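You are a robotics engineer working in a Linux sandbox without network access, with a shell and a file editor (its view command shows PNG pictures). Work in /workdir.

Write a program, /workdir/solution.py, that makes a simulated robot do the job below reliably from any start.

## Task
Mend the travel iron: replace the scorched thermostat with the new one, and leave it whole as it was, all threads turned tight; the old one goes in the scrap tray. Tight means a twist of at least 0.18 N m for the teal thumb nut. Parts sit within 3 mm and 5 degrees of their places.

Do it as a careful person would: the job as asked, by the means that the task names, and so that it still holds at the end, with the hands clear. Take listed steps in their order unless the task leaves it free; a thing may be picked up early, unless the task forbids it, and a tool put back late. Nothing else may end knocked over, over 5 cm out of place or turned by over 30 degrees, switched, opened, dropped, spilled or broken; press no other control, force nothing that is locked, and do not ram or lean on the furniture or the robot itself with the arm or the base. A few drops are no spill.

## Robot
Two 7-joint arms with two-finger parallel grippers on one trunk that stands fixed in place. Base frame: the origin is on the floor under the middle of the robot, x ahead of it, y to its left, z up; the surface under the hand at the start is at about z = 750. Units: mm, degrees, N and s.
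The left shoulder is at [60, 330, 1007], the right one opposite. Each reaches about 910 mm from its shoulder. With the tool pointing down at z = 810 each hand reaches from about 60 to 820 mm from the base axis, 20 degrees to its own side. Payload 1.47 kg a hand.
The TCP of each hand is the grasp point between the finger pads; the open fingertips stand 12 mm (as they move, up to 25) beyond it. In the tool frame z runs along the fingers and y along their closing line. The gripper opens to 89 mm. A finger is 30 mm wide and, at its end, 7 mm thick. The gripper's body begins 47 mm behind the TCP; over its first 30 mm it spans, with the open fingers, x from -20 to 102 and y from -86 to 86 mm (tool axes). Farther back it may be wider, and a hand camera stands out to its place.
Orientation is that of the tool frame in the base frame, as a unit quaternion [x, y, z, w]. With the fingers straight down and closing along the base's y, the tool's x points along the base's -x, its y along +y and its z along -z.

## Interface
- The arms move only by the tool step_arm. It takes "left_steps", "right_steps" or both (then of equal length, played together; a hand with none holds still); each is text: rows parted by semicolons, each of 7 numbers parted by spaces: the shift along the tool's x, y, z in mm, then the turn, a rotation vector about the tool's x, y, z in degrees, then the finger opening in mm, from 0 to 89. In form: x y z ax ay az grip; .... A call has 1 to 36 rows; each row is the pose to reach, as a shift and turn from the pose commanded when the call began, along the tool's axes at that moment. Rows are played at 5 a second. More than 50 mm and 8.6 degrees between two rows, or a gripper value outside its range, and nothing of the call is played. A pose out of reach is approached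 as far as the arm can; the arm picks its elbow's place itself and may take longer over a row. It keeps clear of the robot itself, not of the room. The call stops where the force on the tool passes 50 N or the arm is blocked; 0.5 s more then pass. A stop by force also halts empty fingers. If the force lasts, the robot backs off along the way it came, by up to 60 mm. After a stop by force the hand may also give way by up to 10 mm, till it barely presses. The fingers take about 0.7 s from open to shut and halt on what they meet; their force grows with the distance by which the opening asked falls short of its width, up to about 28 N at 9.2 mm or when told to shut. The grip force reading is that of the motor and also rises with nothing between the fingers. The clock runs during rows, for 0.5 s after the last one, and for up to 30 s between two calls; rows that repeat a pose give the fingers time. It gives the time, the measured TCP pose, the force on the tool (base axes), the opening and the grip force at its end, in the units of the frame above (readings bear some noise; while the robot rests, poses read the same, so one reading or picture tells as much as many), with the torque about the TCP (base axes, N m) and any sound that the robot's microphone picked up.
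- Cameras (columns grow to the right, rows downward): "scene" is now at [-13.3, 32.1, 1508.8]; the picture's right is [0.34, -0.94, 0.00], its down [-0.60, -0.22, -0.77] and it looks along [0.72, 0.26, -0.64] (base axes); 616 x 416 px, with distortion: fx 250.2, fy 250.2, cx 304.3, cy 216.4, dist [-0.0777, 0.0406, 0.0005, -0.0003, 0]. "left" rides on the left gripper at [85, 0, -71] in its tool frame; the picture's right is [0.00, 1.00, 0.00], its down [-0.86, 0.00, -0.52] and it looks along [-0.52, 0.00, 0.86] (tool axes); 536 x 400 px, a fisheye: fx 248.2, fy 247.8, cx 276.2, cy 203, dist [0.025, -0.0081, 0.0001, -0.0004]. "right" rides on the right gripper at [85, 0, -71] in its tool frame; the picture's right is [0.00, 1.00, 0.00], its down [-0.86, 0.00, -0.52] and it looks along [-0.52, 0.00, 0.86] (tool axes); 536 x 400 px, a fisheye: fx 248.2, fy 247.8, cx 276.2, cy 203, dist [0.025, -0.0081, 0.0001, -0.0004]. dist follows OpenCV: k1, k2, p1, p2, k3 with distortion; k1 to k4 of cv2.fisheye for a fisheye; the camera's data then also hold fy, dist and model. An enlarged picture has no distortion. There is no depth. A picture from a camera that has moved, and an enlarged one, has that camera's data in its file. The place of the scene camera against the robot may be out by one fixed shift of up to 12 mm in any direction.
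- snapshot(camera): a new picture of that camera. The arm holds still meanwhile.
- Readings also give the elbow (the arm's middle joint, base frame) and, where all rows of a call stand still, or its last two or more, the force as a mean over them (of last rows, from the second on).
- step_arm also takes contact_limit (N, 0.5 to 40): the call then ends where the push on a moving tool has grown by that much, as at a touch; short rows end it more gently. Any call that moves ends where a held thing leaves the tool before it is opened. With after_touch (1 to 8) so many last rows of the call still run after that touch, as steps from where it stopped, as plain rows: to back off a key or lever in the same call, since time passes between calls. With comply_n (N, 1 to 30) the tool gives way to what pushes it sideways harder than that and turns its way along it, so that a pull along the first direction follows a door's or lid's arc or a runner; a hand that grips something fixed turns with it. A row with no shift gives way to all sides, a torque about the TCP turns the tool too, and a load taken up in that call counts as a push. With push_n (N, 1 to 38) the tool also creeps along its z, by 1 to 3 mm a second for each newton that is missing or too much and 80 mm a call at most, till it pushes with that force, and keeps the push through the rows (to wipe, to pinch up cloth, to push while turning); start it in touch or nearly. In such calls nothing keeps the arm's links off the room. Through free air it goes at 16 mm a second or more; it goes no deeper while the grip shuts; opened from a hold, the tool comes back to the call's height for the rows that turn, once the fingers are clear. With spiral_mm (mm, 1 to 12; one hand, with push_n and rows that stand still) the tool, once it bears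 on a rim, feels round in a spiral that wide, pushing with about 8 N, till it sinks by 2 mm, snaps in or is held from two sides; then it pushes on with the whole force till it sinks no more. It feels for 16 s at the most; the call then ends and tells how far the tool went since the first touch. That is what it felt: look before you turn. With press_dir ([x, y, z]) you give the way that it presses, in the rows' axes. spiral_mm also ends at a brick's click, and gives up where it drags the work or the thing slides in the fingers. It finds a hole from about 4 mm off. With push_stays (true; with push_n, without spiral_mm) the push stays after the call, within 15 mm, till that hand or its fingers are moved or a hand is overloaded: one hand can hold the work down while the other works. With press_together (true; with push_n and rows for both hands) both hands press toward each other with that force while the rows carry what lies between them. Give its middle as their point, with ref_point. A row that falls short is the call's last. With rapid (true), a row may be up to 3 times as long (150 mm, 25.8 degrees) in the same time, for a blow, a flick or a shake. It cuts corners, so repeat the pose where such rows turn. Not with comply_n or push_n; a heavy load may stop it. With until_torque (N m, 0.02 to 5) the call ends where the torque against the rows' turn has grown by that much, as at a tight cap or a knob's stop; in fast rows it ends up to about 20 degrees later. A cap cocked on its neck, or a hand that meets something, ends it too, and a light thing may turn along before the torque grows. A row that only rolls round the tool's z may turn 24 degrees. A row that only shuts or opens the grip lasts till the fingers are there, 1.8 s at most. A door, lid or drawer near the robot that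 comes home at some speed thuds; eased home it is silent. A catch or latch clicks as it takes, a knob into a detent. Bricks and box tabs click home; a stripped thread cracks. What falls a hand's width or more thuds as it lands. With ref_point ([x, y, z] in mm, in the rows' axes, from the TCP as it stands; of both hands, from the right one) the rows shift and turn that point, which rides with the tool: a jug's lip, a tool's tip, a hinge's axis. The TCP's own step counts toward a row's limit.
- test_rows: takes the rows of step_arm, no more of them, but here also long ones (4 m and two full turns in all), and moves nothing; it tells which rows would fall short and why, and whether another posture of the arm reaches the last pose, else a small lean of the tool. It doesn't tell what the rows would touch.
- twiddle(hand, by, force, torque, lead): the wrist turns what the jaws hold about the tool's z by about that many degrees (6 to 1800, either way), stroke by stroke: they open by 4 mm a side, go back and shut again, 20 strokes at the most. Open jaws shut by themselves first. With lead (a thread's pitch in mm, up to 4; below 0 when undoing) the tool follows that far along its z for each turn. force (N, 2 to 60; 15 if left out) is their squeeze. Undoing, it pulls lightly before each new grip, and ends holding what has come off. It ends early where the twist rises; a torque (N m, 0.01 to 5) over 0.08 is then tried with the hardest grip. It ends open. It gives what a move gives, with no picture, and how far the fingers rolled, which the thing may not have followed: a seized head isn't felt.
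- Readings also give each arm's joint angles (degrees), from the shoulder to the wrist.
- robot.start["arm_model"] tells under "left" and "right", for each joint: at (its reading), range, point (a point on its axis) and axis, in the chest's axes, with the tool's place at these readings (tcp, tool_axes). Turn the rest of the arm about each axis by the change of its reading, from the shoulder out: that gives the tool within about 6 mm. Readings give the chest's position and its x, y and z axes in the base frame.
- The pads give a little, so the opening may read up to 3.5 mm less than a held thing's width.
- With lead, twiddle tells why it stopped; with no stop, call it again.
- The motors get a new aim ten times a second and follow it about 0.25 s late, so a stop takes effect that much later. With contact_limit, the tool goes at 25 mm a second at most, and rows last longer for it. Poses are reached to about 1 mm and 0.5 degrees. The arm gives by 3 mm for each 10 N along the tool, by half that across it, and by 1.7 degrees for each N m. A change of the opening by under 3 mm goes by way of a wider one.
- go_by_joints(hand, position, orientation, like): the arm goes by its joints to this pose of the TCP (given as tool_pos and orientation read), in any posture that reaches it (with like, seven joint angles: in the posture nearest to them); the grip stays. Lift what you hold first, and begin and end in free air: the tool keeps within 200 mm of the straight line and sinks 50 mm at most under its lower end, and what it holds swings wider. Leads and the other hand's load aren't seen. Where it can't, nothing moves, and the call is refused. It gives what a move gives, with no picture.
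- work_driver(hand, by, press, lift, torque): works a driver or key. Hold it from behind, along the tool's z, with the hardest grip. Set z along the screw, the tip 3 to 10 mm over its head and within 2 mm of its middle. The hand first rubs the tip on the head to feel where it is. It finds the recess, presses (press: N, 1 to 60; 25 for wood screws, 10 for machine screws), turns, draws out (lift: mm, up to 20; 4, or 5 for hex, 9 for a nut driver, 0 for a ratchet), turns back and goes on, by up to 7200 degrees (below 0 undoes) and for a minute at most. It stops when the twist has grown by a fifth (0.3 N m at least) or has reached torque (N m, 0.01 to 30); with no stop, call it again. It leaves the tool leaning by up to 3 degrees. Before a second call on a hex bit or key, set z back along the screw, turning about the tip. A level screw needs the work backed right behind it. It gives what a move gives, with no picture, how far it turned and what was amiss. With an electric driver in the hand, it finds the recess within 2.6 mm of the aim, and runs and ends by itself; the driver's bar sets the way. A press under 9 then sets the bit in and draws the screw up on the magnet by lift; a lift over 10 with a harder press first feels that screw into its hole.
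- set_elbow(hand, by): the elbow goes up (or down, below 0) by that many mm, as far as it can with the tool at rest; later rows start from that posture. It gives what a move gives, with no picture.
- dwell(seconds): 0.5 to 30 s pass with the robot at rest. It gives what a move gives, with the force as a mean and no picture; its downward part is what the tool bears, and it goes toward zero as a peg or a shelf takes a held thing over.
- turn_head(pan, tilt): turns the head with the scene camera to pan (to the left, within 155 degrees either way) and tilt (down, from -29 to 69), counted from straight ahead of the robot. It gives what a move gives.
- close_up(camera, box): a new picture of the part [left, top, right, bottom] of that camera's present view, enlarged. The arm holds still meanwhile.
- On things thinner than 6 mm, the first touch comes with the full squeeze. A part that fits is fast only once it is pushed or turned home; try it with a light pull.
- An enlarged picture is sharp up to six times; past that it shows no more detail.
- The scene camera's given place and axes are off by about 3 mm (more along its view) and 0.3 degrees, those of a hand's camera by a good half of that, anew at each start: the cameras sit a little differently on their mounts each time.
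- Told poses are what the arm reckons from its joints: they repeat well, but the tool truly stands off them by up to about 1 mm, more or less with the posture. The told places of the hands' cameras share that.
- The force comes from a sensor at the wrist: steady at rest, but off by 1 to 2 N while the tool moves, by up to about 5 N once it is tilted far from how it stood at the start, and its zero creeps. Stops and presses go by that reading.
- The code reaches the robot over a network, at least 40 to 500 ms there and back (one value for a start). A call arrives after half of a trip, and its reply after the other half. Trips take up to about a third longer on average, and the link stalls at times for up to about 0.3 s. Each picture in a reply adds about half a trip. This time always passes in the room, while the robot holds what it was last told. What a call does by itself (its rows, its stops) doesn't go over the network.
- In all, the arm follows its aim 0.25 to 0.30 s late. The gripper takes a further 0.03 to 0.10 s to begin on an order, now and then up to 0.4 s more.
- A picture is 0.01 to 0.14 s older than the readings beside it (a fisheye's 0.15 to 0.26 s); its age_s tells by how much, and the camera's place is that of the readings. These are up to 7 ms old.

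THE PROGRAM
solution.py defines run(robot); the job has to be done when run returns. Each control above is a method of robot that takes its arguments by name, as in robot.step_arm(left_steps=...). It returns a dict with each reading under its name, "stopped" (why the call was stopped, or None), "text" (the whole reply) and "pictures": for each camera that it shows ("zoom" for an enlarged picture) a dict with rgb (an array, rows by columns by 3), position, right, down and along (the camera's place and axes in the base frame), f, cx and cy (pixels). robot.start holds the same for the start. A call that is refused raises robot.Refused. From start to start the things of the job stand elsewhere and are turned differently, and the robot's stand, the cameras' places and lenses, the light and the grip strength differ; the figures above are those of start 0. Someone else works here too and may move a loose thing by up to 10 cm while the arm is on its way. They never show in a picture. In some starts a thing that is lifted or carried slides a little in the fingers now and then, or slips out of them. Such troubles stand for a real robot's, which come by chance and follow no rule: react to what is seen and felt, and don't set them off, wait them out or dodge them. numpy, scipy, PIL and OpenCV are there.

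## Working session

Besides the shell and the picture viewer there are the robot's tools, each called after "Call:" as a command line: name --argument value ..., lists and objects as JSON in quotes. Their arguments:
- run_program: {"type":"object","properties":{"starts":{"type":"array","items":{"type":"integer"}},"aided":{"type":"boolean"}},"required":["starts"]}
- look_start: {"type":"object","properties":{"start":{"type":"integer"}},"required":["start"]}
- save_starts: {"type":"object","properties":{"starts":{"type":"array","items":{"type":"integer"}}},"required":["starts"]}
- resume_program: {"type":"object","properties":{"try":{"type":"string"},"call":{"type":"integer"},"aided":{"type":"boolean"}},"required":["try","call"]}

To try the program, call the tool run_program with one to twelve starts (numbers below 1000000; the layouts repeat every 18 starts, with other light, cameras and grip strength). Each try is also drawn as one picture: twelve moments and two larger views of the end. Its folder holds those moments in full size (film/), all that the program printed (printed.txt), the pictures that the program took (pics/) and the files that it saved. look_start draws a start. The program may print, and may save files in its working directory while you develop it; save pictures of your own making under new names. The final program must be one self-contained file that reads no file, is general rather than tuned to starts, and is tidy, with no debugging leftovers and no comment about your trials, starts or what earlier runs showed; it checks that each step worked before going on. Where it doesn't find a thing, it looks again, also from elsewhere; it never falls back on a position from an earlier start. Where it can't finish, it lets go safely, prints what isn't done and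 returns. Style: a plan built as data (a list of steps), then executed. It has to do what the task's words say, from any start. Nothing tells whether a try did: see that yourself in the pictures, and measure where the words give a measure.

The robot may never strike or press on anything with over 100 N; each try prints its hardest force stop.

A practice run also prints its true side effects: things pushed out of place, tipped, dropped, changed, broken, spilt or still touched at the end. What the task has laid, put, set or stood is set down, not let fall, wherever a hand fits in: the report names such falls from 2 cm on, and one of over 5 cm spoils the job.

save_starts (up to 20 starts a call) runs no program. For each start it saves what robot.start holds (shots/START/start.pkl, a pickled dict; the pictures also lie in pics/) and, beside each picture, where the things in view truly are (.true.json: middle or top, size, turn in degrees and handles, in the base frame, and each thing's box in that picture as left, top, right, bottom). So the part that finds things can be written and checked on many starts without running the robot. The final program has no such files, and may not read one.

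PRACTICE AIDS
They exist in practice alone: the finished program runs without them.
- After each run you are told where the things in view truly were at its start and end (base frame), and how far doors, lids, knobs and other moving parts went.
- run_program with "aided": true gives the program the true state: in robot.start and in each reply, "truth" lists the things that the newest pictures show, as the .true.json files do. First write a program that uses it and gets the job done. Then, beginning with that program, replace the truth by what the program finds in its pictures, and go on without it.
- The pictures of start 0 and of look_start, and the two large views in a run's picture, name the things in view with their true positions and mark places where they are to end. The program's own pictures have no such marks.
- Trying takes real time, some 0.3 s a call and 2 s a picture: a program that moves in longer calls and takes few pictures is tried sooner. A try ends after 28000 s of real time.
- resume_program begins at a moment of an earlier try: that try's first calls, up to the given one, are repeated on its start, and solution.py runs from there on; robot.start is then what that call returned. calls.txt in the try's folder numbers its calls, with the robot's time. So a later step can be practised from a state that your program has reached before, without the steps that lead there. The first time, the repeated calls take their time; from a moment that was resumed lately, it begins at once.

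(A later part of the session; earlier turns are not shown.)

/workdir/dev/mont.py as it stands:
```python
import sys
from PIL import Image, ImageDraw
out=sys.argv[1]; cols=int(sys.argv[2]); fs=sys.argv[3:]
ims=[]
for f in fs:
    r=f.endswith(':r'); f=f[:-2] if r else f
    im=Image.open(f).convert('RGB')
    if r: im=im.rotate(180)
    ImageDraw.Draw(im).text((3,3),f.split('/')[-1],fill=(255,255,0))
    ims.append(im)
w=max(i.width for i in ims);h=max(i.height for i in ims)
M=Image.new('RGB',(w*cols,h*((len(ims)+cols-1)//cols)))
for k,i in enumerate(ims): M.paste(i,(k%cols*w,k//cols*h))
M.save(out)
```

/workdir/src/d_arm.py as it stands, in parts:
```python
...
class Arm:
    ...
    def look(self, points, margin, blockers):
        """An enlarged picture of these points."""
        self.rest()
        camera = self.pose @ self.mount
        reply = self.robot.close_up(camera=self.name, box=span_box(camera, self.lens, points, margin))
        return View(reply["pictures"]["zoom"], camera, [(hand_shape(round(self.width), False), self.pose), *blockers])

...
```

```bash
cd /workdir; cat > dev/lg.sh <<'E'
#!/bin/bash
# lg.sh RUN [from] [to] : compact log
python - "$@" <<'P'
import sys,re
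a=sys.argv; lo=int(a[2]) if len(a)>2 else 0; hi=int(a[3]) if len(a)>3 else 99999
for l in open('/workdir/runs/%s/log.txt'%a[1]):
    m=re.match(r'\[(\d+)',l)
    if not m: continue
    n=int(m[1]); move=l.split(']',1)[1].startswith('   ')
    if len(a)==2 and move: continue
    if lo<=n<=hi and 'close_up' not in l and 'rest<look' not in l:
        l=re.sub(r' +',' ',l).replace(', ',' ').replace('[ ','[').replace(' ]',']'); l=re.sub(r'(\w+<\w+)<[\w<]+',r'\1',l)
        if len(a)<5: l=re.sub(r' J \[.*?\]','',l)
        print(l.strip()[:420])
P
E
chmod +x dev/lg.sh; dev/lg.sh 011_start0 36 56; echo; dev/lg.sh 011_start9 184 194; echo; dev/lg.sh 011_start17;  dev/lg.sh 011_start17 266 273
```

```text
[37 47] FIT measure<pick nut q 1.00 mid [642.77 182.43 866.88] yaw 90.1 tilt 0.0 moved [-0.15 -0.23 -0. 0. -0. 0.] ERR [-0.23 0.43 -0.12] yaw -90.0 tilt 0
[38 48] go<settle l [642.4 182.4 914.0] yaw 90.2 lean 0.3 F [-0.1 0.1 0.2] M [-0.02 -0.01 0.0] w 40.8 g 0.0
[39 49] rest<settle l [642.4 182.5 914.0] yaw 90.2 lean 0.3 F [0.1 -0.1 0.1] M [0.0 0.03 0.0] w 40.8 g 0.1
[40 51] feel<pick l [642.6 182.4 886.3] yaw 90.2 lean 0.3 F [-0.1 -0.1 -0.1] M [0.01 -0.02 0.0] w 40.8 g 0.2 {'contact_limit': 6}
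[41 52] grip<pick l [642.8 182.5 886.5] yaw 90.2 lean 0.3 F [0.5 0.4 0.1] M [-0.03 0.03 0.03] w 26.7 g 28.2
[42 119] twiddle<unscrew l [642.2 183.5 889.6] yaw -29.8 lean 1.0 F [-0.3 0.2 0.1] M [-0.03 -0.05 0.0] w 39.6 g 0.1 {'by': -1800 'force': 30 'lead': -1.0 'torque': 0.6} ['fingers rolled: -960.0' 'strokes: 6']
[43 183] twiddle<unscrew l [642.7 183.9 892.2] yaw -29.9 lean 0.5 F [-0.1 0.0 0.1] M [-0.01 -0.02 0.0] w 40.5 g 0.1 {'by': -1800 'force': 30 'lead': -1.0 'torque': 0.6} ['fingers rolled: -720.0' 'strokes: 5']
[44 228] twiddle<unscrew l [641.5 183.8 898.9] yaw -30.1 lean 0.2 F [-0.2 0.0 -0.2] M [-0.01 -0.02 -0.01] w 26.7 g 27.7 {'by': -1800 'force': 30 'lead': -1.0 'torque': 0.6} STOP ['fingers rolled: -540.0' 'strokes: 4' 'stopped: it has come off its thread and is still held']
[45 229] feel<pick l [641.6 183.7 914.2] yaw -30.1 lean 0.2 F [0.2 0.0 -0.2] M [0.0 0.02 -0.01] w 26.7 g 28.3 {'contact_limit': 15}
[47 230] FIT check_hold<pick nut q 0.98 mid [642.27 183.18 893.27] yaw -30.1 tilt 1.8 moved [0.95 -0.06 -1.22 0.22 1.77 -0.] ERR [0.27 0.18 0.27] yaw -34.0 tilt 1
[48 235] go<travel l [578.0 317.9 914.5] yaw -167.0 lean 1.3 F [0.4 0.2 -0.4] M [-0.03 0.05 -0.01] w 26.7 g 27.9
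[49 239] go<travel l [530.3 419.0 914.4] yaw 90.2 lean 1.9 F [0.0 0.1 -0.2] M [0.0 -0.01 -0.01] w 26.1 g 0.2
[50 240] go<travel l [529.8 418.9 839.7] yaw 90.0 lean 2.0 F [0.2 0.0 -0.3] M [0.0 0.03 0.0] w 26.1 g 27.9
[52 241] FIT check_hold<hover nut q 0.69 mid [530.84 420.81 819.51] yaw 90.0 tilt 2.4 moved [0.29 -1.07 0.21 0.01 2.39 -0.01] ERR [0.84 6.81 7.51] yaw 75.0 tilt 2
[53 242] go<settle l [529.0 417.5 839.4] yaw 90.1 lean 4.4 F [-0.1 0.0 0.2] M [-0.02 -0.02 -0.01] w 26.1 g 28.1
[54 243] rest<settle l [529.1 417.1 839.6] yaw 90.1 lean 4.4 F [0.0 0.1 -0.1] M [-0.02 0.0 -0.01] w 26.1 g 28.1
[54 243] TARGET [528.83 417.33 779.37] hold [0.42 -1.02 -29.31 0.31 4.41 -0.02]
[55 247] feel<set_down l [528.8 417.5 787.9] yaw 90.1 lean 4.3 F [0.2 0.2 0.4] M [-0.02 0.0 0.0] w 26.1 g 27.8 {'contact_limit': 2.5} STOP
[55 247] MISHAP ('the thumb nut did not come to rest where it should',)

[185 426] CAL right [1.48 0.51 -1.58] [0.15 -0.01 -0.03] plate [693.01 101.95 749.5 0. -0. 89.97] sole [693.02 102.05 749.5 -0. -0. 90.02] cpu 0.1
[186 427] grip<pick r [580.7 -338.4 929.7] yaw -90.2 lean 0.3 F [0.1 0.1 0.2] M [-0.03 0.0 0.0] w 48.5 g 0.2
[187 431] go<travel r [683.1 79.6 858.5] yaw 179.8 lean 29.9 F [0.7 0.2 0.1] M [-0.03 0.06 -0.01] w 47.9 g 0.0
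[189 432] FIT measure<pick thermostat q 1.00 mid [693.15 80.84 789.05] yaw 90.6 tilt 0.0 moved [0.79 -0.12 0. -0. -0. 0.56] ERR [0.15 -0.16 -0.95] yaw -89.0 tilt 0
[190 433] go<settle r [681.2 80.4 857.8] yaw -179.4 lean 29.9 F [-0.3 0.0 -0.2] M [-0.01 -0.06 0.0] w 47.9 g 0.1
[191 434] rest<settle r [680.6 80.2 857.8] yaw -179.4 lean 30.0 F [-0.1 0.2 -0.1] M [-0.03 -0.04 -0.01] w 47.9 g 0.0
[192 437] feel<pick r [681.2 80.1 802.9] yaw -179.4 lean 30.0 F [0.0 0.2 -0.1] M [-0.05 -0.02 -0.01] w 47.9 g 0.2 {'contact_limit': 6}
[193 439] grip<pick r [681.0 80.3 803.2] yaw -179.4 lean 30.0 F [0.6 0.8 0.1] M [0.02 -0.04 0.06] w 42.9 g 27.9
[193 439] MISHAP ('the fingers did not shut on the scorched thermostat',)

[0 0] STEP 0 find the iron the tray and the new thermostat
[5 8] CHART [[[700.0 -285.0] [700.0 220.0] [1060.0 220.0] [1060.0 -285.0]] [[480.0 25.0] [480.0 175.0] [650.0 175.0] [650.0 25.0]]]
[6 8] FIT spot<find_iron iron q 0.88 mid [533.59 100.55 819.26] yaw 90.2 tilt 0.0 moved [-0.95 8.24 5.76 -0. 0. 2.21]
[6 8] FIT spot<find_iron iron q 0.52 mid [540.81 101.89 812.67] yaw 94.4 tilt 0.0 moved [0.79 1.2 -0.83 -0. 0. -1.64]
[6 8] FIT spot<find_iron iron q 0.38 mid [537.56 100.08 817.99] yaw 81.6 tilt 0.0 moved [-1.81 3.58 4.49 0. 0. 1.65]
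[6 8] CHART [[[695.0 -285.0] [695.0 215.0] [1050.0 215.0] [1050.0 -285.0]]]
[20 32] FIT iron_views<calibrate iron q 0.81 mid [543.01 101.63 813.5] yaw 89.8 tilt 0.0 moved [1.06 2.63 -0. -0. 0. -0.38] ERR [0.01 -0.37 0.5] yaw -90.0 tilt 0
[26 43] CAL left [0.74 -0.04 -0.24] [-0.04 -0.09 -0.11] plate [542.51 102.76 748.52 -0. -0. 89.92] sole [542.53 102.49 748.52 0. -0. 89.9] cpu 1.2
[30 49] FIT spot<find tray q 0.85 mid [430.87 -183.48 760.32] yaw 139.1 tilt 0.0 moved [-0.05 0.3 0. -0. 0. 3.11]
[30 49] FIT spot<find tray q 0.84 mid [430.87 -183.47 760.32] yaw 139.1 tilt 0.0 moved [-0.01 0.29 0. -0. 0. -4.87]
[30 49] FIT spot<find tray q 0.32 mid [428.46 -187.55 760.32] yaw 129.2 tilt 0.0 moved [0.46 -0.32 -0. -0. -0. 1.18]
[32 49] FIT spot<find thermostat q 0.97 mid [655.39 125.24 768.07] yaw 55.4 tilt 0.0 moved [0.69 0.74 -0. -0. -0. -0.56] ERR [0.39 1.24 -1.93] yaw 55.0 tilt 0
[32 49] FIT spot<find thermostat q 0.97 mid [655.39 125.25 768.07] yaw 55.5 tilt 0.0 moved [0.65 -1.36 0. -0. -0. -8.48] ERR [0.39 1.25 -1.93] yaw 55.0 tilt 0
[32 49] FIT spot<find thermostat q 0.97 mid [655.39 125.24 768.07] yaw 55.4 tilt 0.0 moved [0.58 0.82 -0. 0. -0. 7.37] ERR [0.39 1.24 -1.93] yaw 55.0 tilt 0
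[33 49] CHART [[[705.0 -280.0] [705.0 220.0] [1060.0 220.0] [1060.0 -280.0]]]
[33 49] STEP 1 unscrew the thumb nut
[33 49] ROUTE thumb nut left grip [0. 0. 28. 0. 0. 0.] to [470. 340. 748.52 0. 0. 89.9] True cpu 0.2
[37 60] FIT measure<pick nut q 1.00 mid [542.55 131.89 865.22] yaw 89.9 tilt 0.0 moved [-0.61 0.04 0. 0. -0. 0.] ERR [-0.45 -0.11 -1.78] yaw -90.0 tilt 0
[47 243] FIT check_hold<pick nut q 1.00 mid [542.75 134.34 890.64] yaw -40.8 tilt 1.7 moved [1.07 0.03 -2.07 0.33 0.96 -0.] ERR [-0.25 0.34 -2.36] yaw -43.0 tilt 0
[52 255] FIT check_hold<hover nut q 1.00 mid [469.06 339.75 816.9] yaw 90.2 tilt 0.4 moved [0.07 -0.03 -0.06 0.19 -0.16 0.] ERR [-0.94 0.75 -2.1] yaw 88.0 tilt 2
[54 258] TARGET [469.85 338.98 778.82] hold [0.56 0.17 -30.31 0.61 0.88 -0.18]
[59 266] FIT measure<set_down nut q 1.00 mid [469.47 339.75 757.22] yaw 89.9 tilt 0.0 moved [-0.25 0.53 -0. -0. -0. 0.] ERR [-0.53 0.75 -1.78] yaw 88.0 tilt 0
[59 266] STEP 2 take off the handle
[59 266] ROUTE handle left grip [-52. 0. 64. 0. 0. 0.] to [550.07 398.23 723.21 -13.33 13.35 89.18] True cpu 0.0
[64 273] FIT measure<pick handle q 0.93 mid [543.23 86.22 826.52] yaw 90.9 tilt 0.0 moved [2.88 -0.73 0. 0. -0. 0.98] ERR [-0.77 1.22 -1.48] yaw -89.0 tilt 0
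[71 286] FIT check_hold<pick handle q 0.92 mid [543.11 86.04 879.15] yaw 90.9 tilt 0.6 moved [-0.47 0.33 0.53 0.23 -0.34 0.05] ERR [-0.89 0.04 -0.85] yaw -89.0 tilt 0
[76 294] FIT check_hold<hover handle q 0.93 mid [549.31 360.31 825.39] yaw 90.0 tilt 17.0 moved [0.15 0.09 -0.26 0.15 -0.02 0.07] ERR [-0.69 0.31 -1.61] yaw -90.0 tilt 17
[78 297] TARGET [549.93 367.71 798.97] hold [52. 0.45 -62.98 0.46 -0.6 0.03]
[83 306] FIT measure<set_down handle q 0.94 mid [550.21 360.75 766.27] yaw 90.1 tilt 17.0 moved [0.71 -0.21 0.22 -0.05 -0. 0.17] ERR [-0.79 0.75 -0.73] yaw -90.0 tilt 17
[83 306] STEP 3 take off the water tank
[83 306] ROUTE water tank left grip [-12. 0. 32. 0. 0. 0.] to [409.98 448.65 748.52 0. 0. 89.9] True cpu 0.1
[87 311] FIT measure<pick tank q 0.98 mid [541.68 146.04 812.47] yaw 91.2 tilt 0.0 moved [2.19 0.93 0. 0. -0. 1.32] ERR [-1.32 1.04 -1.53] yaw -89.0 tilt 0
[95 327] FIT check_hold<pick tank q 0.98 mid [541.8 145.59 896.76] yaw 90.6 tilt 0.7 moved [-0.46 -0.31 1.19 0.18 -0.66 -0.59] ERR [-0.2 0.59 -0.24] yaw -89.0 tilt 0
[100 335] FIT check_hold<hover tank q 0.97 mid [410. 460.13 824.3] yaw 89.0 tilt 1.8 moved [0.34 -0.06 -0.2 -0.89 -1.37 -0.86] ERR [-1. 0.13 0.3] yaw -90.0 tilt 0
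[102 338] TARGET [410.58 437.82 780.2] hold [12. -0.17 -31.27 -0.95 -2.11 -1.36]
[107 346] FIT measure<set_down tank q 0.96 mid [409.37 460.07 764.47] yaw 90.7 tilt 0.0 moved [0.07 0.63 0. 0. -0. 0.76] ERR [-1.63 1.07 -1.53] yaw -90.0 tilt 0
[107 346] STEP 4 take off the heat wheel
[107 346] ROUTE heat wheel left grip [0. 0. 27. 0. 0. 0.] to [390. 340. 748.52 0. 0. 89.9] True cpu 0.2
[113 357] FIT measure<pick wheel q 1.00 mid [542.97 82.69 803.52] yaw 89.9 tilt 0.0 moved [2.2 -0.47 -0. 0. -0. 0.] ERR [-1.03 0.69 -1.48] yaw -89.0 tilt 0
[120 368] FIT check_hold<pick wheel q 0.97 mid [542.93 82.95 843.62] yaw 89.9 tilt 0.3 moved [-0.14 -0.16 0.3 0.06 -0.27 -0.] ERR [-0.07 0.95 -1.38] yaw -89.0 tilt 0
[125 377] FIT check_hold<hover wheel q 1.00 mid [388.7 339.67 815.3] yaw 89.9 tilt 0.4 moved [0.01 -0. -0.01 0.02 0.05 -0.] ERR [-0.3 0.67 -0.7] yaw -89.0 tilt 0
[131 384] TARGET [390.04 339.81 775.22] hold [0.41 0.04 -26.7 -0. -0.46 0.06]
[136 392] FIT measure<set_down wheel q 0.97 mid [390.03 340.78 755.52] yaw 89.9 tilt 0.0 moved [0.78 -0.03 0. 0. -0. 0.] ERR [-0.97 0.78 -1.48] yaw -89.0 tilt 0
[136 392] STEP 5 take off the skirt
[136 392] ROUTE skirt left grip [-14. 0. 45. 0. 0. 0.] to [510. 580.3 748.52 0. 0. 89.9] True cpu 0.0
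[142 400] FIT measure<pick skirt q 0.87 mid [542.84 103.97 779.12] yaw 90.7 tilt 0.0 moved [1.78 -0.31 0. 0. -0. 0.82] ERR [-0.16 -0.03 -1.88] yaw -89.0 tilt 0
[150 418] FIT check_hold<pick skirt q 0.88 mid [543.06 104.4 894.52] yaw 90.7 tilt 0.5 moved [0.53 -0.02 -0.2 0.47 -0.25 0.01] ERR [0.06 0.4 -1.48] yaw -89.0 tilt 0
[155 427] FIT check_hold<hover skirt q 0.87 mid [508.95 579.96 825.27] yaw 90.1 tilt 0.3 moved [-0.02 0. 0.02 -0.17 0.02 -0.11] ERR [-0.05 -0.04 -1.73] yaw -90.0 tilt 1
[157 430] TARGET [509.92 566.04 793.64] hold [14.51 -0.07 -45.05 0.06 -0.31 -0.27]
[162 439] FIT measure<set_down skirt q 0.66 mid [511.46 577.94 766.12] yaw 88.4 tilt 0.0 moved [-2.06 -1.46 -0. 0. 0. -1.52] ERR [-1.54 1.94 -1.88] yaw -92.0 tilt 0
[162 439] STEP 6 put the scorched thermostat in the scrap tray
[162 439] ROUTE scorched thermostat left grip [0. 0. 33. 0. 0. 0.] to [430.87 -183.48 752.52 -0. -0. 49.11] True cpu 0.8
[168 449] FIT measure<pick thermostat q 0.67 mid [543.18 81.02 788.07] yaw 90.6 tilt 0.0 moved [0.53 -0.68 -0. 0. -0. 0.67] ERR [-0.82 -0.98 -1.93] yaw -89.0 tilt 0
[177 464] FIT check_hold<pick thermostat q 0.97 mid [543.41 82.58 843.28] yaw 90.5 tilt 0.5 moved [1.36 0.16 0.81 0.13 -0.46 -0.06] ERR [-0.59 0.58 -0.72] yaw -89.0 tilt 0
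[181 470] FIT measure<set_in_tray tray q 0.68 mid [430.17 -182.85 760.32] yaw 138.7 tilt 0.0 moved [0.93 -0.02 0. -0. 0. -0.41] ERR [0.17 0.15 -1.68] yaw 139.0 tilt 0
[184 473] FIT check_hold<hover thermostat q 1.00 mid [430.88 -182.59 828.28] yaw 48.9 tilt 2.6 moved [0.12 0.09 -3.5 -0.52 2.77 0.42] ERR [-0.12 0.41 -0.72] yaw -131.0 tilt 3
[186 476] TARGET [428.46 -185.06 788.28] hold [1.39 -0.01 -35.84 -0.31 2.23 0.28]
[191 484] FIT measure<set_down thermostat q 1.00 mid [430.88 -182.97 772.07] yaw 48.6 tilt 0.0 moved [0.38 -0.61 0. 0. -0. -0.15] ERR [-0.12 1.03 -1.93] yaw -131.0 tilt 0
[195 492] FIT measure_iron<inspect iron q 0.93 mid [542.68 105.06 812.02] yaw 90.7 tilt 0.0 moved [2.62 -0.14 -0. 0. -0. 0.79] ERR [-0.32 1.06 -0.98] yaw -89.0 tilt 0
[195 492] STEP 7 put in the new thermostat
[195 492] ROUTE new thermostat left grip [-12.35 0. 33.44 0. -30. 0.] to [410. 0. 748.52 0. 0. 45.] False cpu 0.7
[199 498] FIT measure<pick thermostat q 1.00 mid [655.63 125.68 768.07] yaw 55.2 tilt 0.0 moved [0.5 0.05 0. -0. -0. -0.21] ERR [0.63 1.68 -1.93] yaw 55.0 tilt 0
[208 513] FIT check_hold<pick thermostat q 0.97 mid [653.85 123.79 828.43] yaw 55.1 tilt 2.6 moved [-1.79 0.09 0.84 0.1 2.74 -0.14] ERR [-1.15 -0.21 -0.57] yaw 55.0 tilt 0
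[213 521] FIT check_hold<hover thermostat q 0.95 mid [410.05 -0.84 827.68] yaw 45.4 tilt 0.2 moved [-0.43 0.01 -0.09 -0.17 0.15 0.06] ERR [-0.95 0.16 -0.32] yaw 46.0 tilt 3
[215 524] TARGET [402.73 -7.5 780.72] hold [-8.75 -0.02 -32.7 -0.31 32.95 -0.08]
[220 533] FIT measure<set_down thermostat q 1.00 mid [412.04 1.82 768.07] yaw 45.1 tilt 0.0 moved [2.73 -0.16 0. -0. -0. 0.14] ERR [1.04 1.82 -1.93] yaw 45.0 tilt 0
[220 533] ROUTE new thermostat left grip [0. 0. 33. 0. 0. 0.] to [542.94 83.11 768.52 0. -0. 90.69] True cpu 0.1
[224 538] FIT measure<pick thermostat q 1.00 mid [410.52 0.99 768.07] yaw 45.1 tilt 0.0 moved [-1.65 0.49 0. 0. -0. -0.06] ERR [-0.48 0.99 -1.93] yaw 45.0 tilt 0
[235 556] FIT check_hold<pick thermostat q 1.00 mid [409.77 -0.62 829.25] yaw 45.1 tilt 0.4 moved [-0.83 -1.03 0.88 0.07 -0.37 -0.07] ERR [-0.23 0.38 -0.75] yaw 45.0 tilt 0
[238 560] FIT check_hold<hover thermostat q 1.00 mid [543.28 82.59 843.38] yaw 90.5 tilt 0.5 moved [0.06 -0.02 -0.08 -0.15 -0.02 0.01] ERR [-0.72 0.59 -0.62] yaw 91.0 tilt 1
[242 565] TARGET [542.86 84.23 800.49] hold [-0.97 0.06 -31.97 0.23 -0.27 -0.]
[249 576] FIT measure_iron<inspect iron q 0.92 mid [542.84 105.17 812.02] yaw 90.8 tilt 0.0 moved [0.1 -0.17 -0. 0. 0. 0.09] ERR [-0.16 1.17 -0.98] yaw -89.0 tilt 0
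[249 576] STEP 8 put on the skirt
[249 576] ROUTE skirt left grip [-14. 0. 45. 0. 0. 0.] to [542.84 105.22 761.52 0. -0. 90.78] True cpu 0.0
[253 582] FIT measure<pick skirt q 0.93 mid [512. 576.11 766.12] yaw 87.9 tilt 0.0 moved [-1.82 -0.59 0. 0. 0. -0.44] ERR [-1. 0.11 -1.88] yaw -92.0 tilt 0
[260 596] FIT check_hold<pick skirt q 0.87 mid [511.2 576.21 826.18] yaw 87.9 tilt 0.4 moved [0.08 0.61 -0.04 0.36 -0. -0.05] ERR [-0.8 0.21 -1.82] yaw -92.0 tilt 0
[265 605] FIT check_hold<hover skirt q 0.86 mid [543.52 104.73 895.54] yaw 91.0 tilt 0.1 moved [0.06 0.01 -0.02 0.25 -0.01 0.12] ERR [-0.48 0.73 -1.46] yaw -89.0 tilt 1
[271 612] TARGET [542.85 90.85 805.96] hold [14.44 0.25 -44.42 0.53 -0.09 0.12]
[272 616] MISHAP ('the skirt stuck 63.7 mm over its seat',)
[266 607] go<settle l [543.6 90.7 922.4] yaw 90.9 lean 0.5 F [0.0 -0.3 -0.5] M [0.03 -0.01 0.01] w 54.3 g 27.3
[267 608] rest<settle l [543.6 90.7 922.4] yaw 90.9 lean 0.5 F [0.1 -0.1 -0.4] M [0.0 0.0 0.01] w 54.3 g 27.5
[268 609] go<settle l [542.1 91.5 922.0] yaw 90.9 lean 0.5 F [0.1 0.0 -0.5] M [0.0 0.0 0.0] w 54.3 g 27.6
[269 610] rest<settle l [542.3 91.4 922.2] yaw 90.9 lean 0.5 F [-0.1 -0.1 -0.6] M [0.01 -0.01 0.01] w 54.3 g 28.3
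[270 611] go<settle l [543.3 90.8 922.2] yaw 90.9 lean 0.5 F [0.2 -0.2 -0.6] M [0.02 0.05 0.0] w 54.3 g 28.5
[271 612] rest<settle l [543.1 91.2 922.2] yaw 90.9 lean 0.5 F [-0.1 -0.3 -0.5] M [0.03 0.0 0.01] w 54.3 g 27.9
[271 612] TARGET [542.85 90.85 805.96] hold [14.44 0.25 -44.42 0.53 -0.09 0.12]
[272 616] feel<insert l [542.9 91.2 869.7] yaw 90.9 lean 0.5 F [0.0 -0.4 0.3] M [0.06 -0.01 0.0] w 54.3 g 28.0 {'contact_limit': 3} STOP
[272 616] MISHAP ('the skirt stuck 63.7 mm over its seat',)
```

```bash
cd /workdir && python dev/mont.py /tmp/m.png 3 runs/011_start0/f0047_nut.jpg runs/011_start0/f0052_nut.jpg runs/011_start17/f0162_skirt.jpg runs/011_start17/f0168_thermostat.jpg runs/011_start17/f0265_skirt.jpg runs/011_start17/f0249_iron.jpg; dev/lg.sh 011_start17 155 163; dev/lg.sh 011_start17 241 246; dev/lg.sh 011_start9 | grep -v spot; grep CAL runs/011_start0/log.txt
```

```text
[155 427] FIT check_hold<hover skirt q 0.87 mid [508.95 579.96 825.27] yaw 90.1 tilt 0.3 moved [-0.02 0. 0.02 -0.17 0.02 -0.11] ERR [-0.05 -0.04 -1.73] yaw -90.0 tilt 1
[156 429] go<settle l [509.8 565.9 853.8] yaw 90.4 lean 0.5 F [-0.2 -0.3 -0.6] M [0.05 -0.02 0.0] w 54.3 g 27.9
[157 430] rest<settle l [509.7 565.9 853.7] yaw 90.4 lean 0.5 F [-0.2 -0.3 -0.6] M [0.05 -0.02 0.0] w 54.3 g 28.0
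[157 430] TARGET [509.92 566.04 793.64] hold [14.51 -0.07 -45.05 0.06 -0.31 -0.27]
[158 434] feel<set_down l [510.8 566.6 794.7] yaw 90.3 lean 0.5 F [-0.4 0.1 0.9] M [-0.08 -0.09 0.0] w 53.7 g 26.1 {'contact_limit': 2.5} STOP
[159 436] grip<release l [509.6 565.9 794.6] yaw 90.3 lean 0.5 F [0.0 -0.1 -0.2] M [0.02 0.01 -0.01] w 67.5 g 0.1
[160 438] go<release l [509.9 566.1 854.5] yaw 90.3 lean 0.5 F [-0.1 -0.1 0.0] M [0.0 0.0 0.0] w 67.5 g 0.2
[162 439] FIT measure<set_down skirt q 0.66 mid [511.46 577.94 766.12] yaw 88.4 tilt 0.0 moved [-2.06 -1.46 -0. 0. 0. -1.52] ERR [-1.54 1.94 -1.88] yaw -92.0 tilt 0
[162 439] STEP 6 put the scorched thermostat in the scrap tray
[162 439] ROUTE scorched thermostat left grip [0. 0. 33. 0. 0. 0.] to [430.87 -183.48 752.52 -0. -0. 49.11] True cpu 0.8
[163 442] grip<pick l [509.9 566.1 854.5] yaw 90.3 lean 0.5 F [0.0 -0.1 0.0] M [0.01 0.01 0.0] w 35.6 g 0.0
[241 564] go<settle l [543.1 85.0 855.6] yaw 90.6 lean 0.3 F [-0.1 -0.3 -0.2] M [0.04 -0.02 0.01] w 22.0 g 27.9
[242 565] rest<settle l [543.1 84.8 855.7] yaw 90.6 lean 0.3 F [0.0 -0.2 -0.4] M [0.02 -0.01 0.01] w 22.0 g 28.1
[242 565] TARGET [542.86 84.23 800.49] hold [-0.97 0.06 -31.97 0.23 -0.27 -0.]
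[243 569] feel<insert l [542.9 84.0 801.2] yaw 90.5 lean 0.3 F [-0.1 -0.5 0.7] M [0.03 0.01 0.01] w 22.0 g 27.9 {'contact_limit': 3} STOP
[244 570] grip<release l [542.9 84.1 801.1] yaw 90.5 lean 0.3 F [0.0 -0.3 0.1] M [0.04 0.0 0.0] w 36.1 g 0.2
[245 572] go<release l [542.5 84.6 856.7] yaw 90.6 lean 0.3 F [-0.3 -0.3 -0.1] M [0.04 -0.05 -0.01] w 36.1 g 0.1
[246 573] go<travel l [542.5 136.1 919.3] yaw 90.6 lean 0.3 F [0.0 -0.3 0.0] M [0.04 0.0 0.0] w 36.1 g 0.0
[0 0] STEP 0 find the iron the tray and the new thermostat
[5 7] CHART [[[820.0 -20.0] [820.0 445.0] [1095.0 445.0] [1095.0 -20.0]]]
[7 7] CHART [[[825.0 -20.0] [825.0 445.0] [1095.0 445.0] [1095.0 -20.0]]]
[21 28] FIT iron_views<calibrate iron q 0.89 mid [693.2 102.22 813.5] yaw 90.0 tilt 0.0 moved [0.17 -0.04 -0. -0. -0. -0.05] ERR [0.2 0.22 0.5] yaw -90.0 tilt 0
[27 38] CAL left [-0.23 -0.33 0.22] [-0.1 0.1 -0.04] plate [693.01 101.95 749.5 0. -0. 89.97] sole [693.02 102.05 749.5 -0. -0. 90.02] cpu 1.1
[34 44] CHART [[[825.0 -15.0] [825.0 450.0] [1095.0 450.0] [1095.0 -15.0]]]
[34 44] STEP 1 unscrew the thumb nut
[34 44] ROUTE thumb nut left grip [0. 0. 28. 0. 0. 0.] to [630. 340. 749.5 0. 0. 90.02] True cpu 0.2
[38 52] FIT measure<pick nut q 1.00 mid [693.19 131.8 866.2] yaw 90.0 tilt 0.0 moved [-0.26 -0.18 -0. 0. -0. 0.] ERR [0.19 -0.2 -0.8] yaw -90.0 tilt 0
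[48 235] FIT check_hold<pick nut q 1.00 mid [692.72 132.55 891.88] yaw -30.1 tilt 1.2 moved [0.28 -0.18 -2.22 0.04 1.18 0.] ERR [0.72 0.55 -1.12] yaw -31.0 tilt 0
[53 246] FIT check_hold<hover nut q 1.00 mid [628.98 339.91 818.27] yaw 90.3 tilt 0.4 moved [0.24 -0.04 -0.31 -0.1 0.31 -0.] ERR [-0.02 -0.09 -0.73] yaw 89.0 tilt 1
[55 248] TARGET [630.01 339.43 779.73] hold [-0.3 -0.03 -30.23 -0.06 1.65 0.02]
[60 256] FIT measure<set_down nut q 1.00 mid [630.21 339.22 758.2] yaw 90.0 tilt 0.0 moved [-0.78 -0.21 -0. -0. -0. 0.] ERR [0.21 0.22 -0.8] yaw 89.0 tilt 0
[60 256] STEP 2 take off the handle
[60 256] ROUTE handle left grip [-52. 0. 64. 0. 0. 0.] to [549.99 378.23 724.19 -13.35 13.34 89.3] True cpu 0.0
[65 262] FIT measure<pick handle q 0.91 mid [693.64 83.84 827.5] yaw 90.5 tilt 0.0 moved [0.94 -0.61 0. 0. 0. 0.5] ERR [0.64 0.84 -0.5] yaw -89.0 tilt 0
[74 274] FIT check_hold<pick handle q 0.94 mid [693.59 83.28 880.01] yaw 90.5 tilt 0.2 moved [-0.37 0.16 0.51 0.13 -0.11 0.02] ERR [-0.41 0.28 0.01] yaw -90.0 tilt 0
[79 281] FIT check_hold<hover handle q 0.93 mid [551.49 340.65 826.75] yaw 89.8 tilt 16.9 moved [0.03 0.01 -0.1 0.02 -0.04 -0.04] ERR [0.49 0.65 -0.25] yaw -90.0 tilt 17
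[85 287] TARGET [549.91 347.19 800.39] hold [52.13 0.33 -63.65 0.31 -0.16 0.08]
[90 295] FIT measure<set_down handle q 0.93 mid [550.68 340.28 767.25] yaw 89.8 tilt 17.0 moved [0.27 -0.68 0.08 0.06 -0. -0.2] ERR [-0.32 0.28 0.25] yaw -90.0 tilt 17
[90 295] STEP 3 take off the water tank
[90 295] ROUTE water tank left grip [-12. 0. 32. 0. 0. 0.] to [630. 488.65 749.5 0. 0. 90.02] True cpu 0.0
[96 301] FIT measure<pick tank q 0.99 mid [692.76 144.22 813.45] yaw 90.8 tilt 0.0 moved [0.82 0.25 0. 0. -0. 0.8] ERR [-0.24 0.22 -0.55] yaw -90.0 tilt 0
[104 315] FIT check_hold<pick tank q 1.00 mid [692.98 143.84 897.53] yaw 90.2 tilt 0.4 moved [0.21 -0.12 1.28 -0.17 -0.35 -0.64] ERR [-0.02 0.84 0.53] yaw -90.0 tilt 0
[109 322] FIT check_hold<hover tank q 0.98 mid [628.88 500.44 825.17] yaw 89.5 tilt 1.6 moved [0.31 -0.01 -0.17 -0.45 -1.17 -0.66] ERR [-0.12 0.44 0.17] yaw -90.0 tilt 0
[113 326] TARGET [630.48 476.55 780.61] hold [12.88 -0.23 -30.8 -0.71 -1.44 -1.44]
[118 334] FIT measure<set_down tank q 0.96 mid [629.86 500.4 765.45] yaw 91.1 tilt 0.0 moved [0.4 0.14 0. 0. -0. 1.08] ERR [-0.14 0.4 -0.55] yaw -89.0 tilt 0
[118 334] STEP 4 take off the heat wheel
[118 334] ROUTE heat wheel left grip [0. 0. 27. 0. 0. 0.] to [550. 200. 749.5 0. 0. 90.02] True cpu 0.1
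[124 343] FIT measure<pick wheel q 1.00 mid [693.11 80.72 804.5] yaw 90.0 tilt 0.0 moved [0.67 -0.08 0. 0. -0. 0.] ERR [0.11 0.72 -0.5] yaw -90.0 tilt 0
[133 355] FIT check_hold<pick wheel q 0.92 mid [692.93 81.46 844.53] yaw 90.0 tilt 0.5 moved [0.24 0.38 0.23 -0.37 0.31 0.] ERR [-0.07 0.46 -0.47] yaw -90.0 tilt 0
[138 361] FIT check_hold<hover wheel q 1.00 mid [549.95 200.04 816.32] yaw 90.0 tilt 0.2 moved [0.01 0.02 -0.02 -0.1 -0.01 -0.] ERR [-0.05 0.04 -0.68] yaw -90.0 tilt 0
[140 363] TARGET [550.15 199.52 776.68] hold [0.49 0. -27.18 -0.31 -0.02 0.02]
[145 371] FIT measure<set_down wheel q 0.99 mid [549.65 199.75 756.5] yaw 90.0 tilt 0.0 moved [-0.25 0.35 0. 0. 0. 0.] ERR [-0.35 0.75 -0.5] yaw -90.0 tilt 0
[145 371] STEP 5 take off the skirt
[145 371] ROUTE skirt left grip [-14. 0. 45. 0. 0. 0.] to [730. 420.3 749.5 0. 0. 90.02] True cpu 0.0
[151 377] FIT measure<pick skirt q 0.90 mid [693.32 103.09 780.1] yaw 90.6 tilt 0.0 moved [1.34 -0.3 -0. 0. 0. 0.59] ERR [0.32 1.09 -0.9] yaw -90.0 tilt 0
[161 394] FIT check_hold<pick skirt q 0.85 mid [693.5 102.71 895.66] yaw 90.5 tilt 0.3 moved [-0.28 0.36 -0.25 0.29 0.11 0.05] ERR [0.5 0.71 -0.34] yaw -90.0 tilt 0
[166 402] FIT check_hold<hover skirt q 0.92 mid [729.79 419.55 826.8] yaw 90.0 tilt 0.1 moved [-0.3 0.01 0.13 -0.02 -0.08 -0.] ERR [-0.21 -0.45 -1.2] yaw -90.0 tilt 0
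[168 404] TARGET [729.87 407.27 794.31] hold [12.94 0.14 -44.83 0.35 0.11 0.01]
[173 411] FIT measure<set_down skirt q 0.87 mid [730.27 420.86 767.1] yaw 89.8 tilt 0.0 moved [0.86 -0.27 -0. -0. 0. -0.17] ERR [0.27 -0.14 -0.9] yaw -90.0 tilt 0
[173 411] STEP 6 put the scorched thermostat in the scrap tray
[173 411] ROUTE scorched thermostat right grip [0. 12.35 33.44 -23.51 23.51 87.75] to [813.16 -150.24 753.5 0. 0. 90.16] True cpu 0.2
[185 426] CAL right [1.48 0.51 -1.58] [0.15 -0.01 -0.03] plate [693.01 101.95 749.5 0. -0. 89.97] sole [693.02 102.05 749.5 -0. -0. 90.02] cpu 0.1
[189 432] FIT measure<pick thermostat q 1.00 mid [693.15 80.84 789.05] yaw 90.6 tilt 0.0 moved [0.79 -0.12 0. -0. -0. 0.56] ERR [0.15 -0.16 -0.95] yaw -89.0 tilt 0
[193 439] MISHAP ('the fingers did not shut on the scorched thermostat',)
[26 35] CAL left [ 0.09 -0.07 -0.3 ] [-0.01  0.13  0.07] plate [642.66 152.44 750.18  -0.     0.    90.12] sole [642.62 152.58 750.18  -0.    -0.    90.14] cpu 1.1
```

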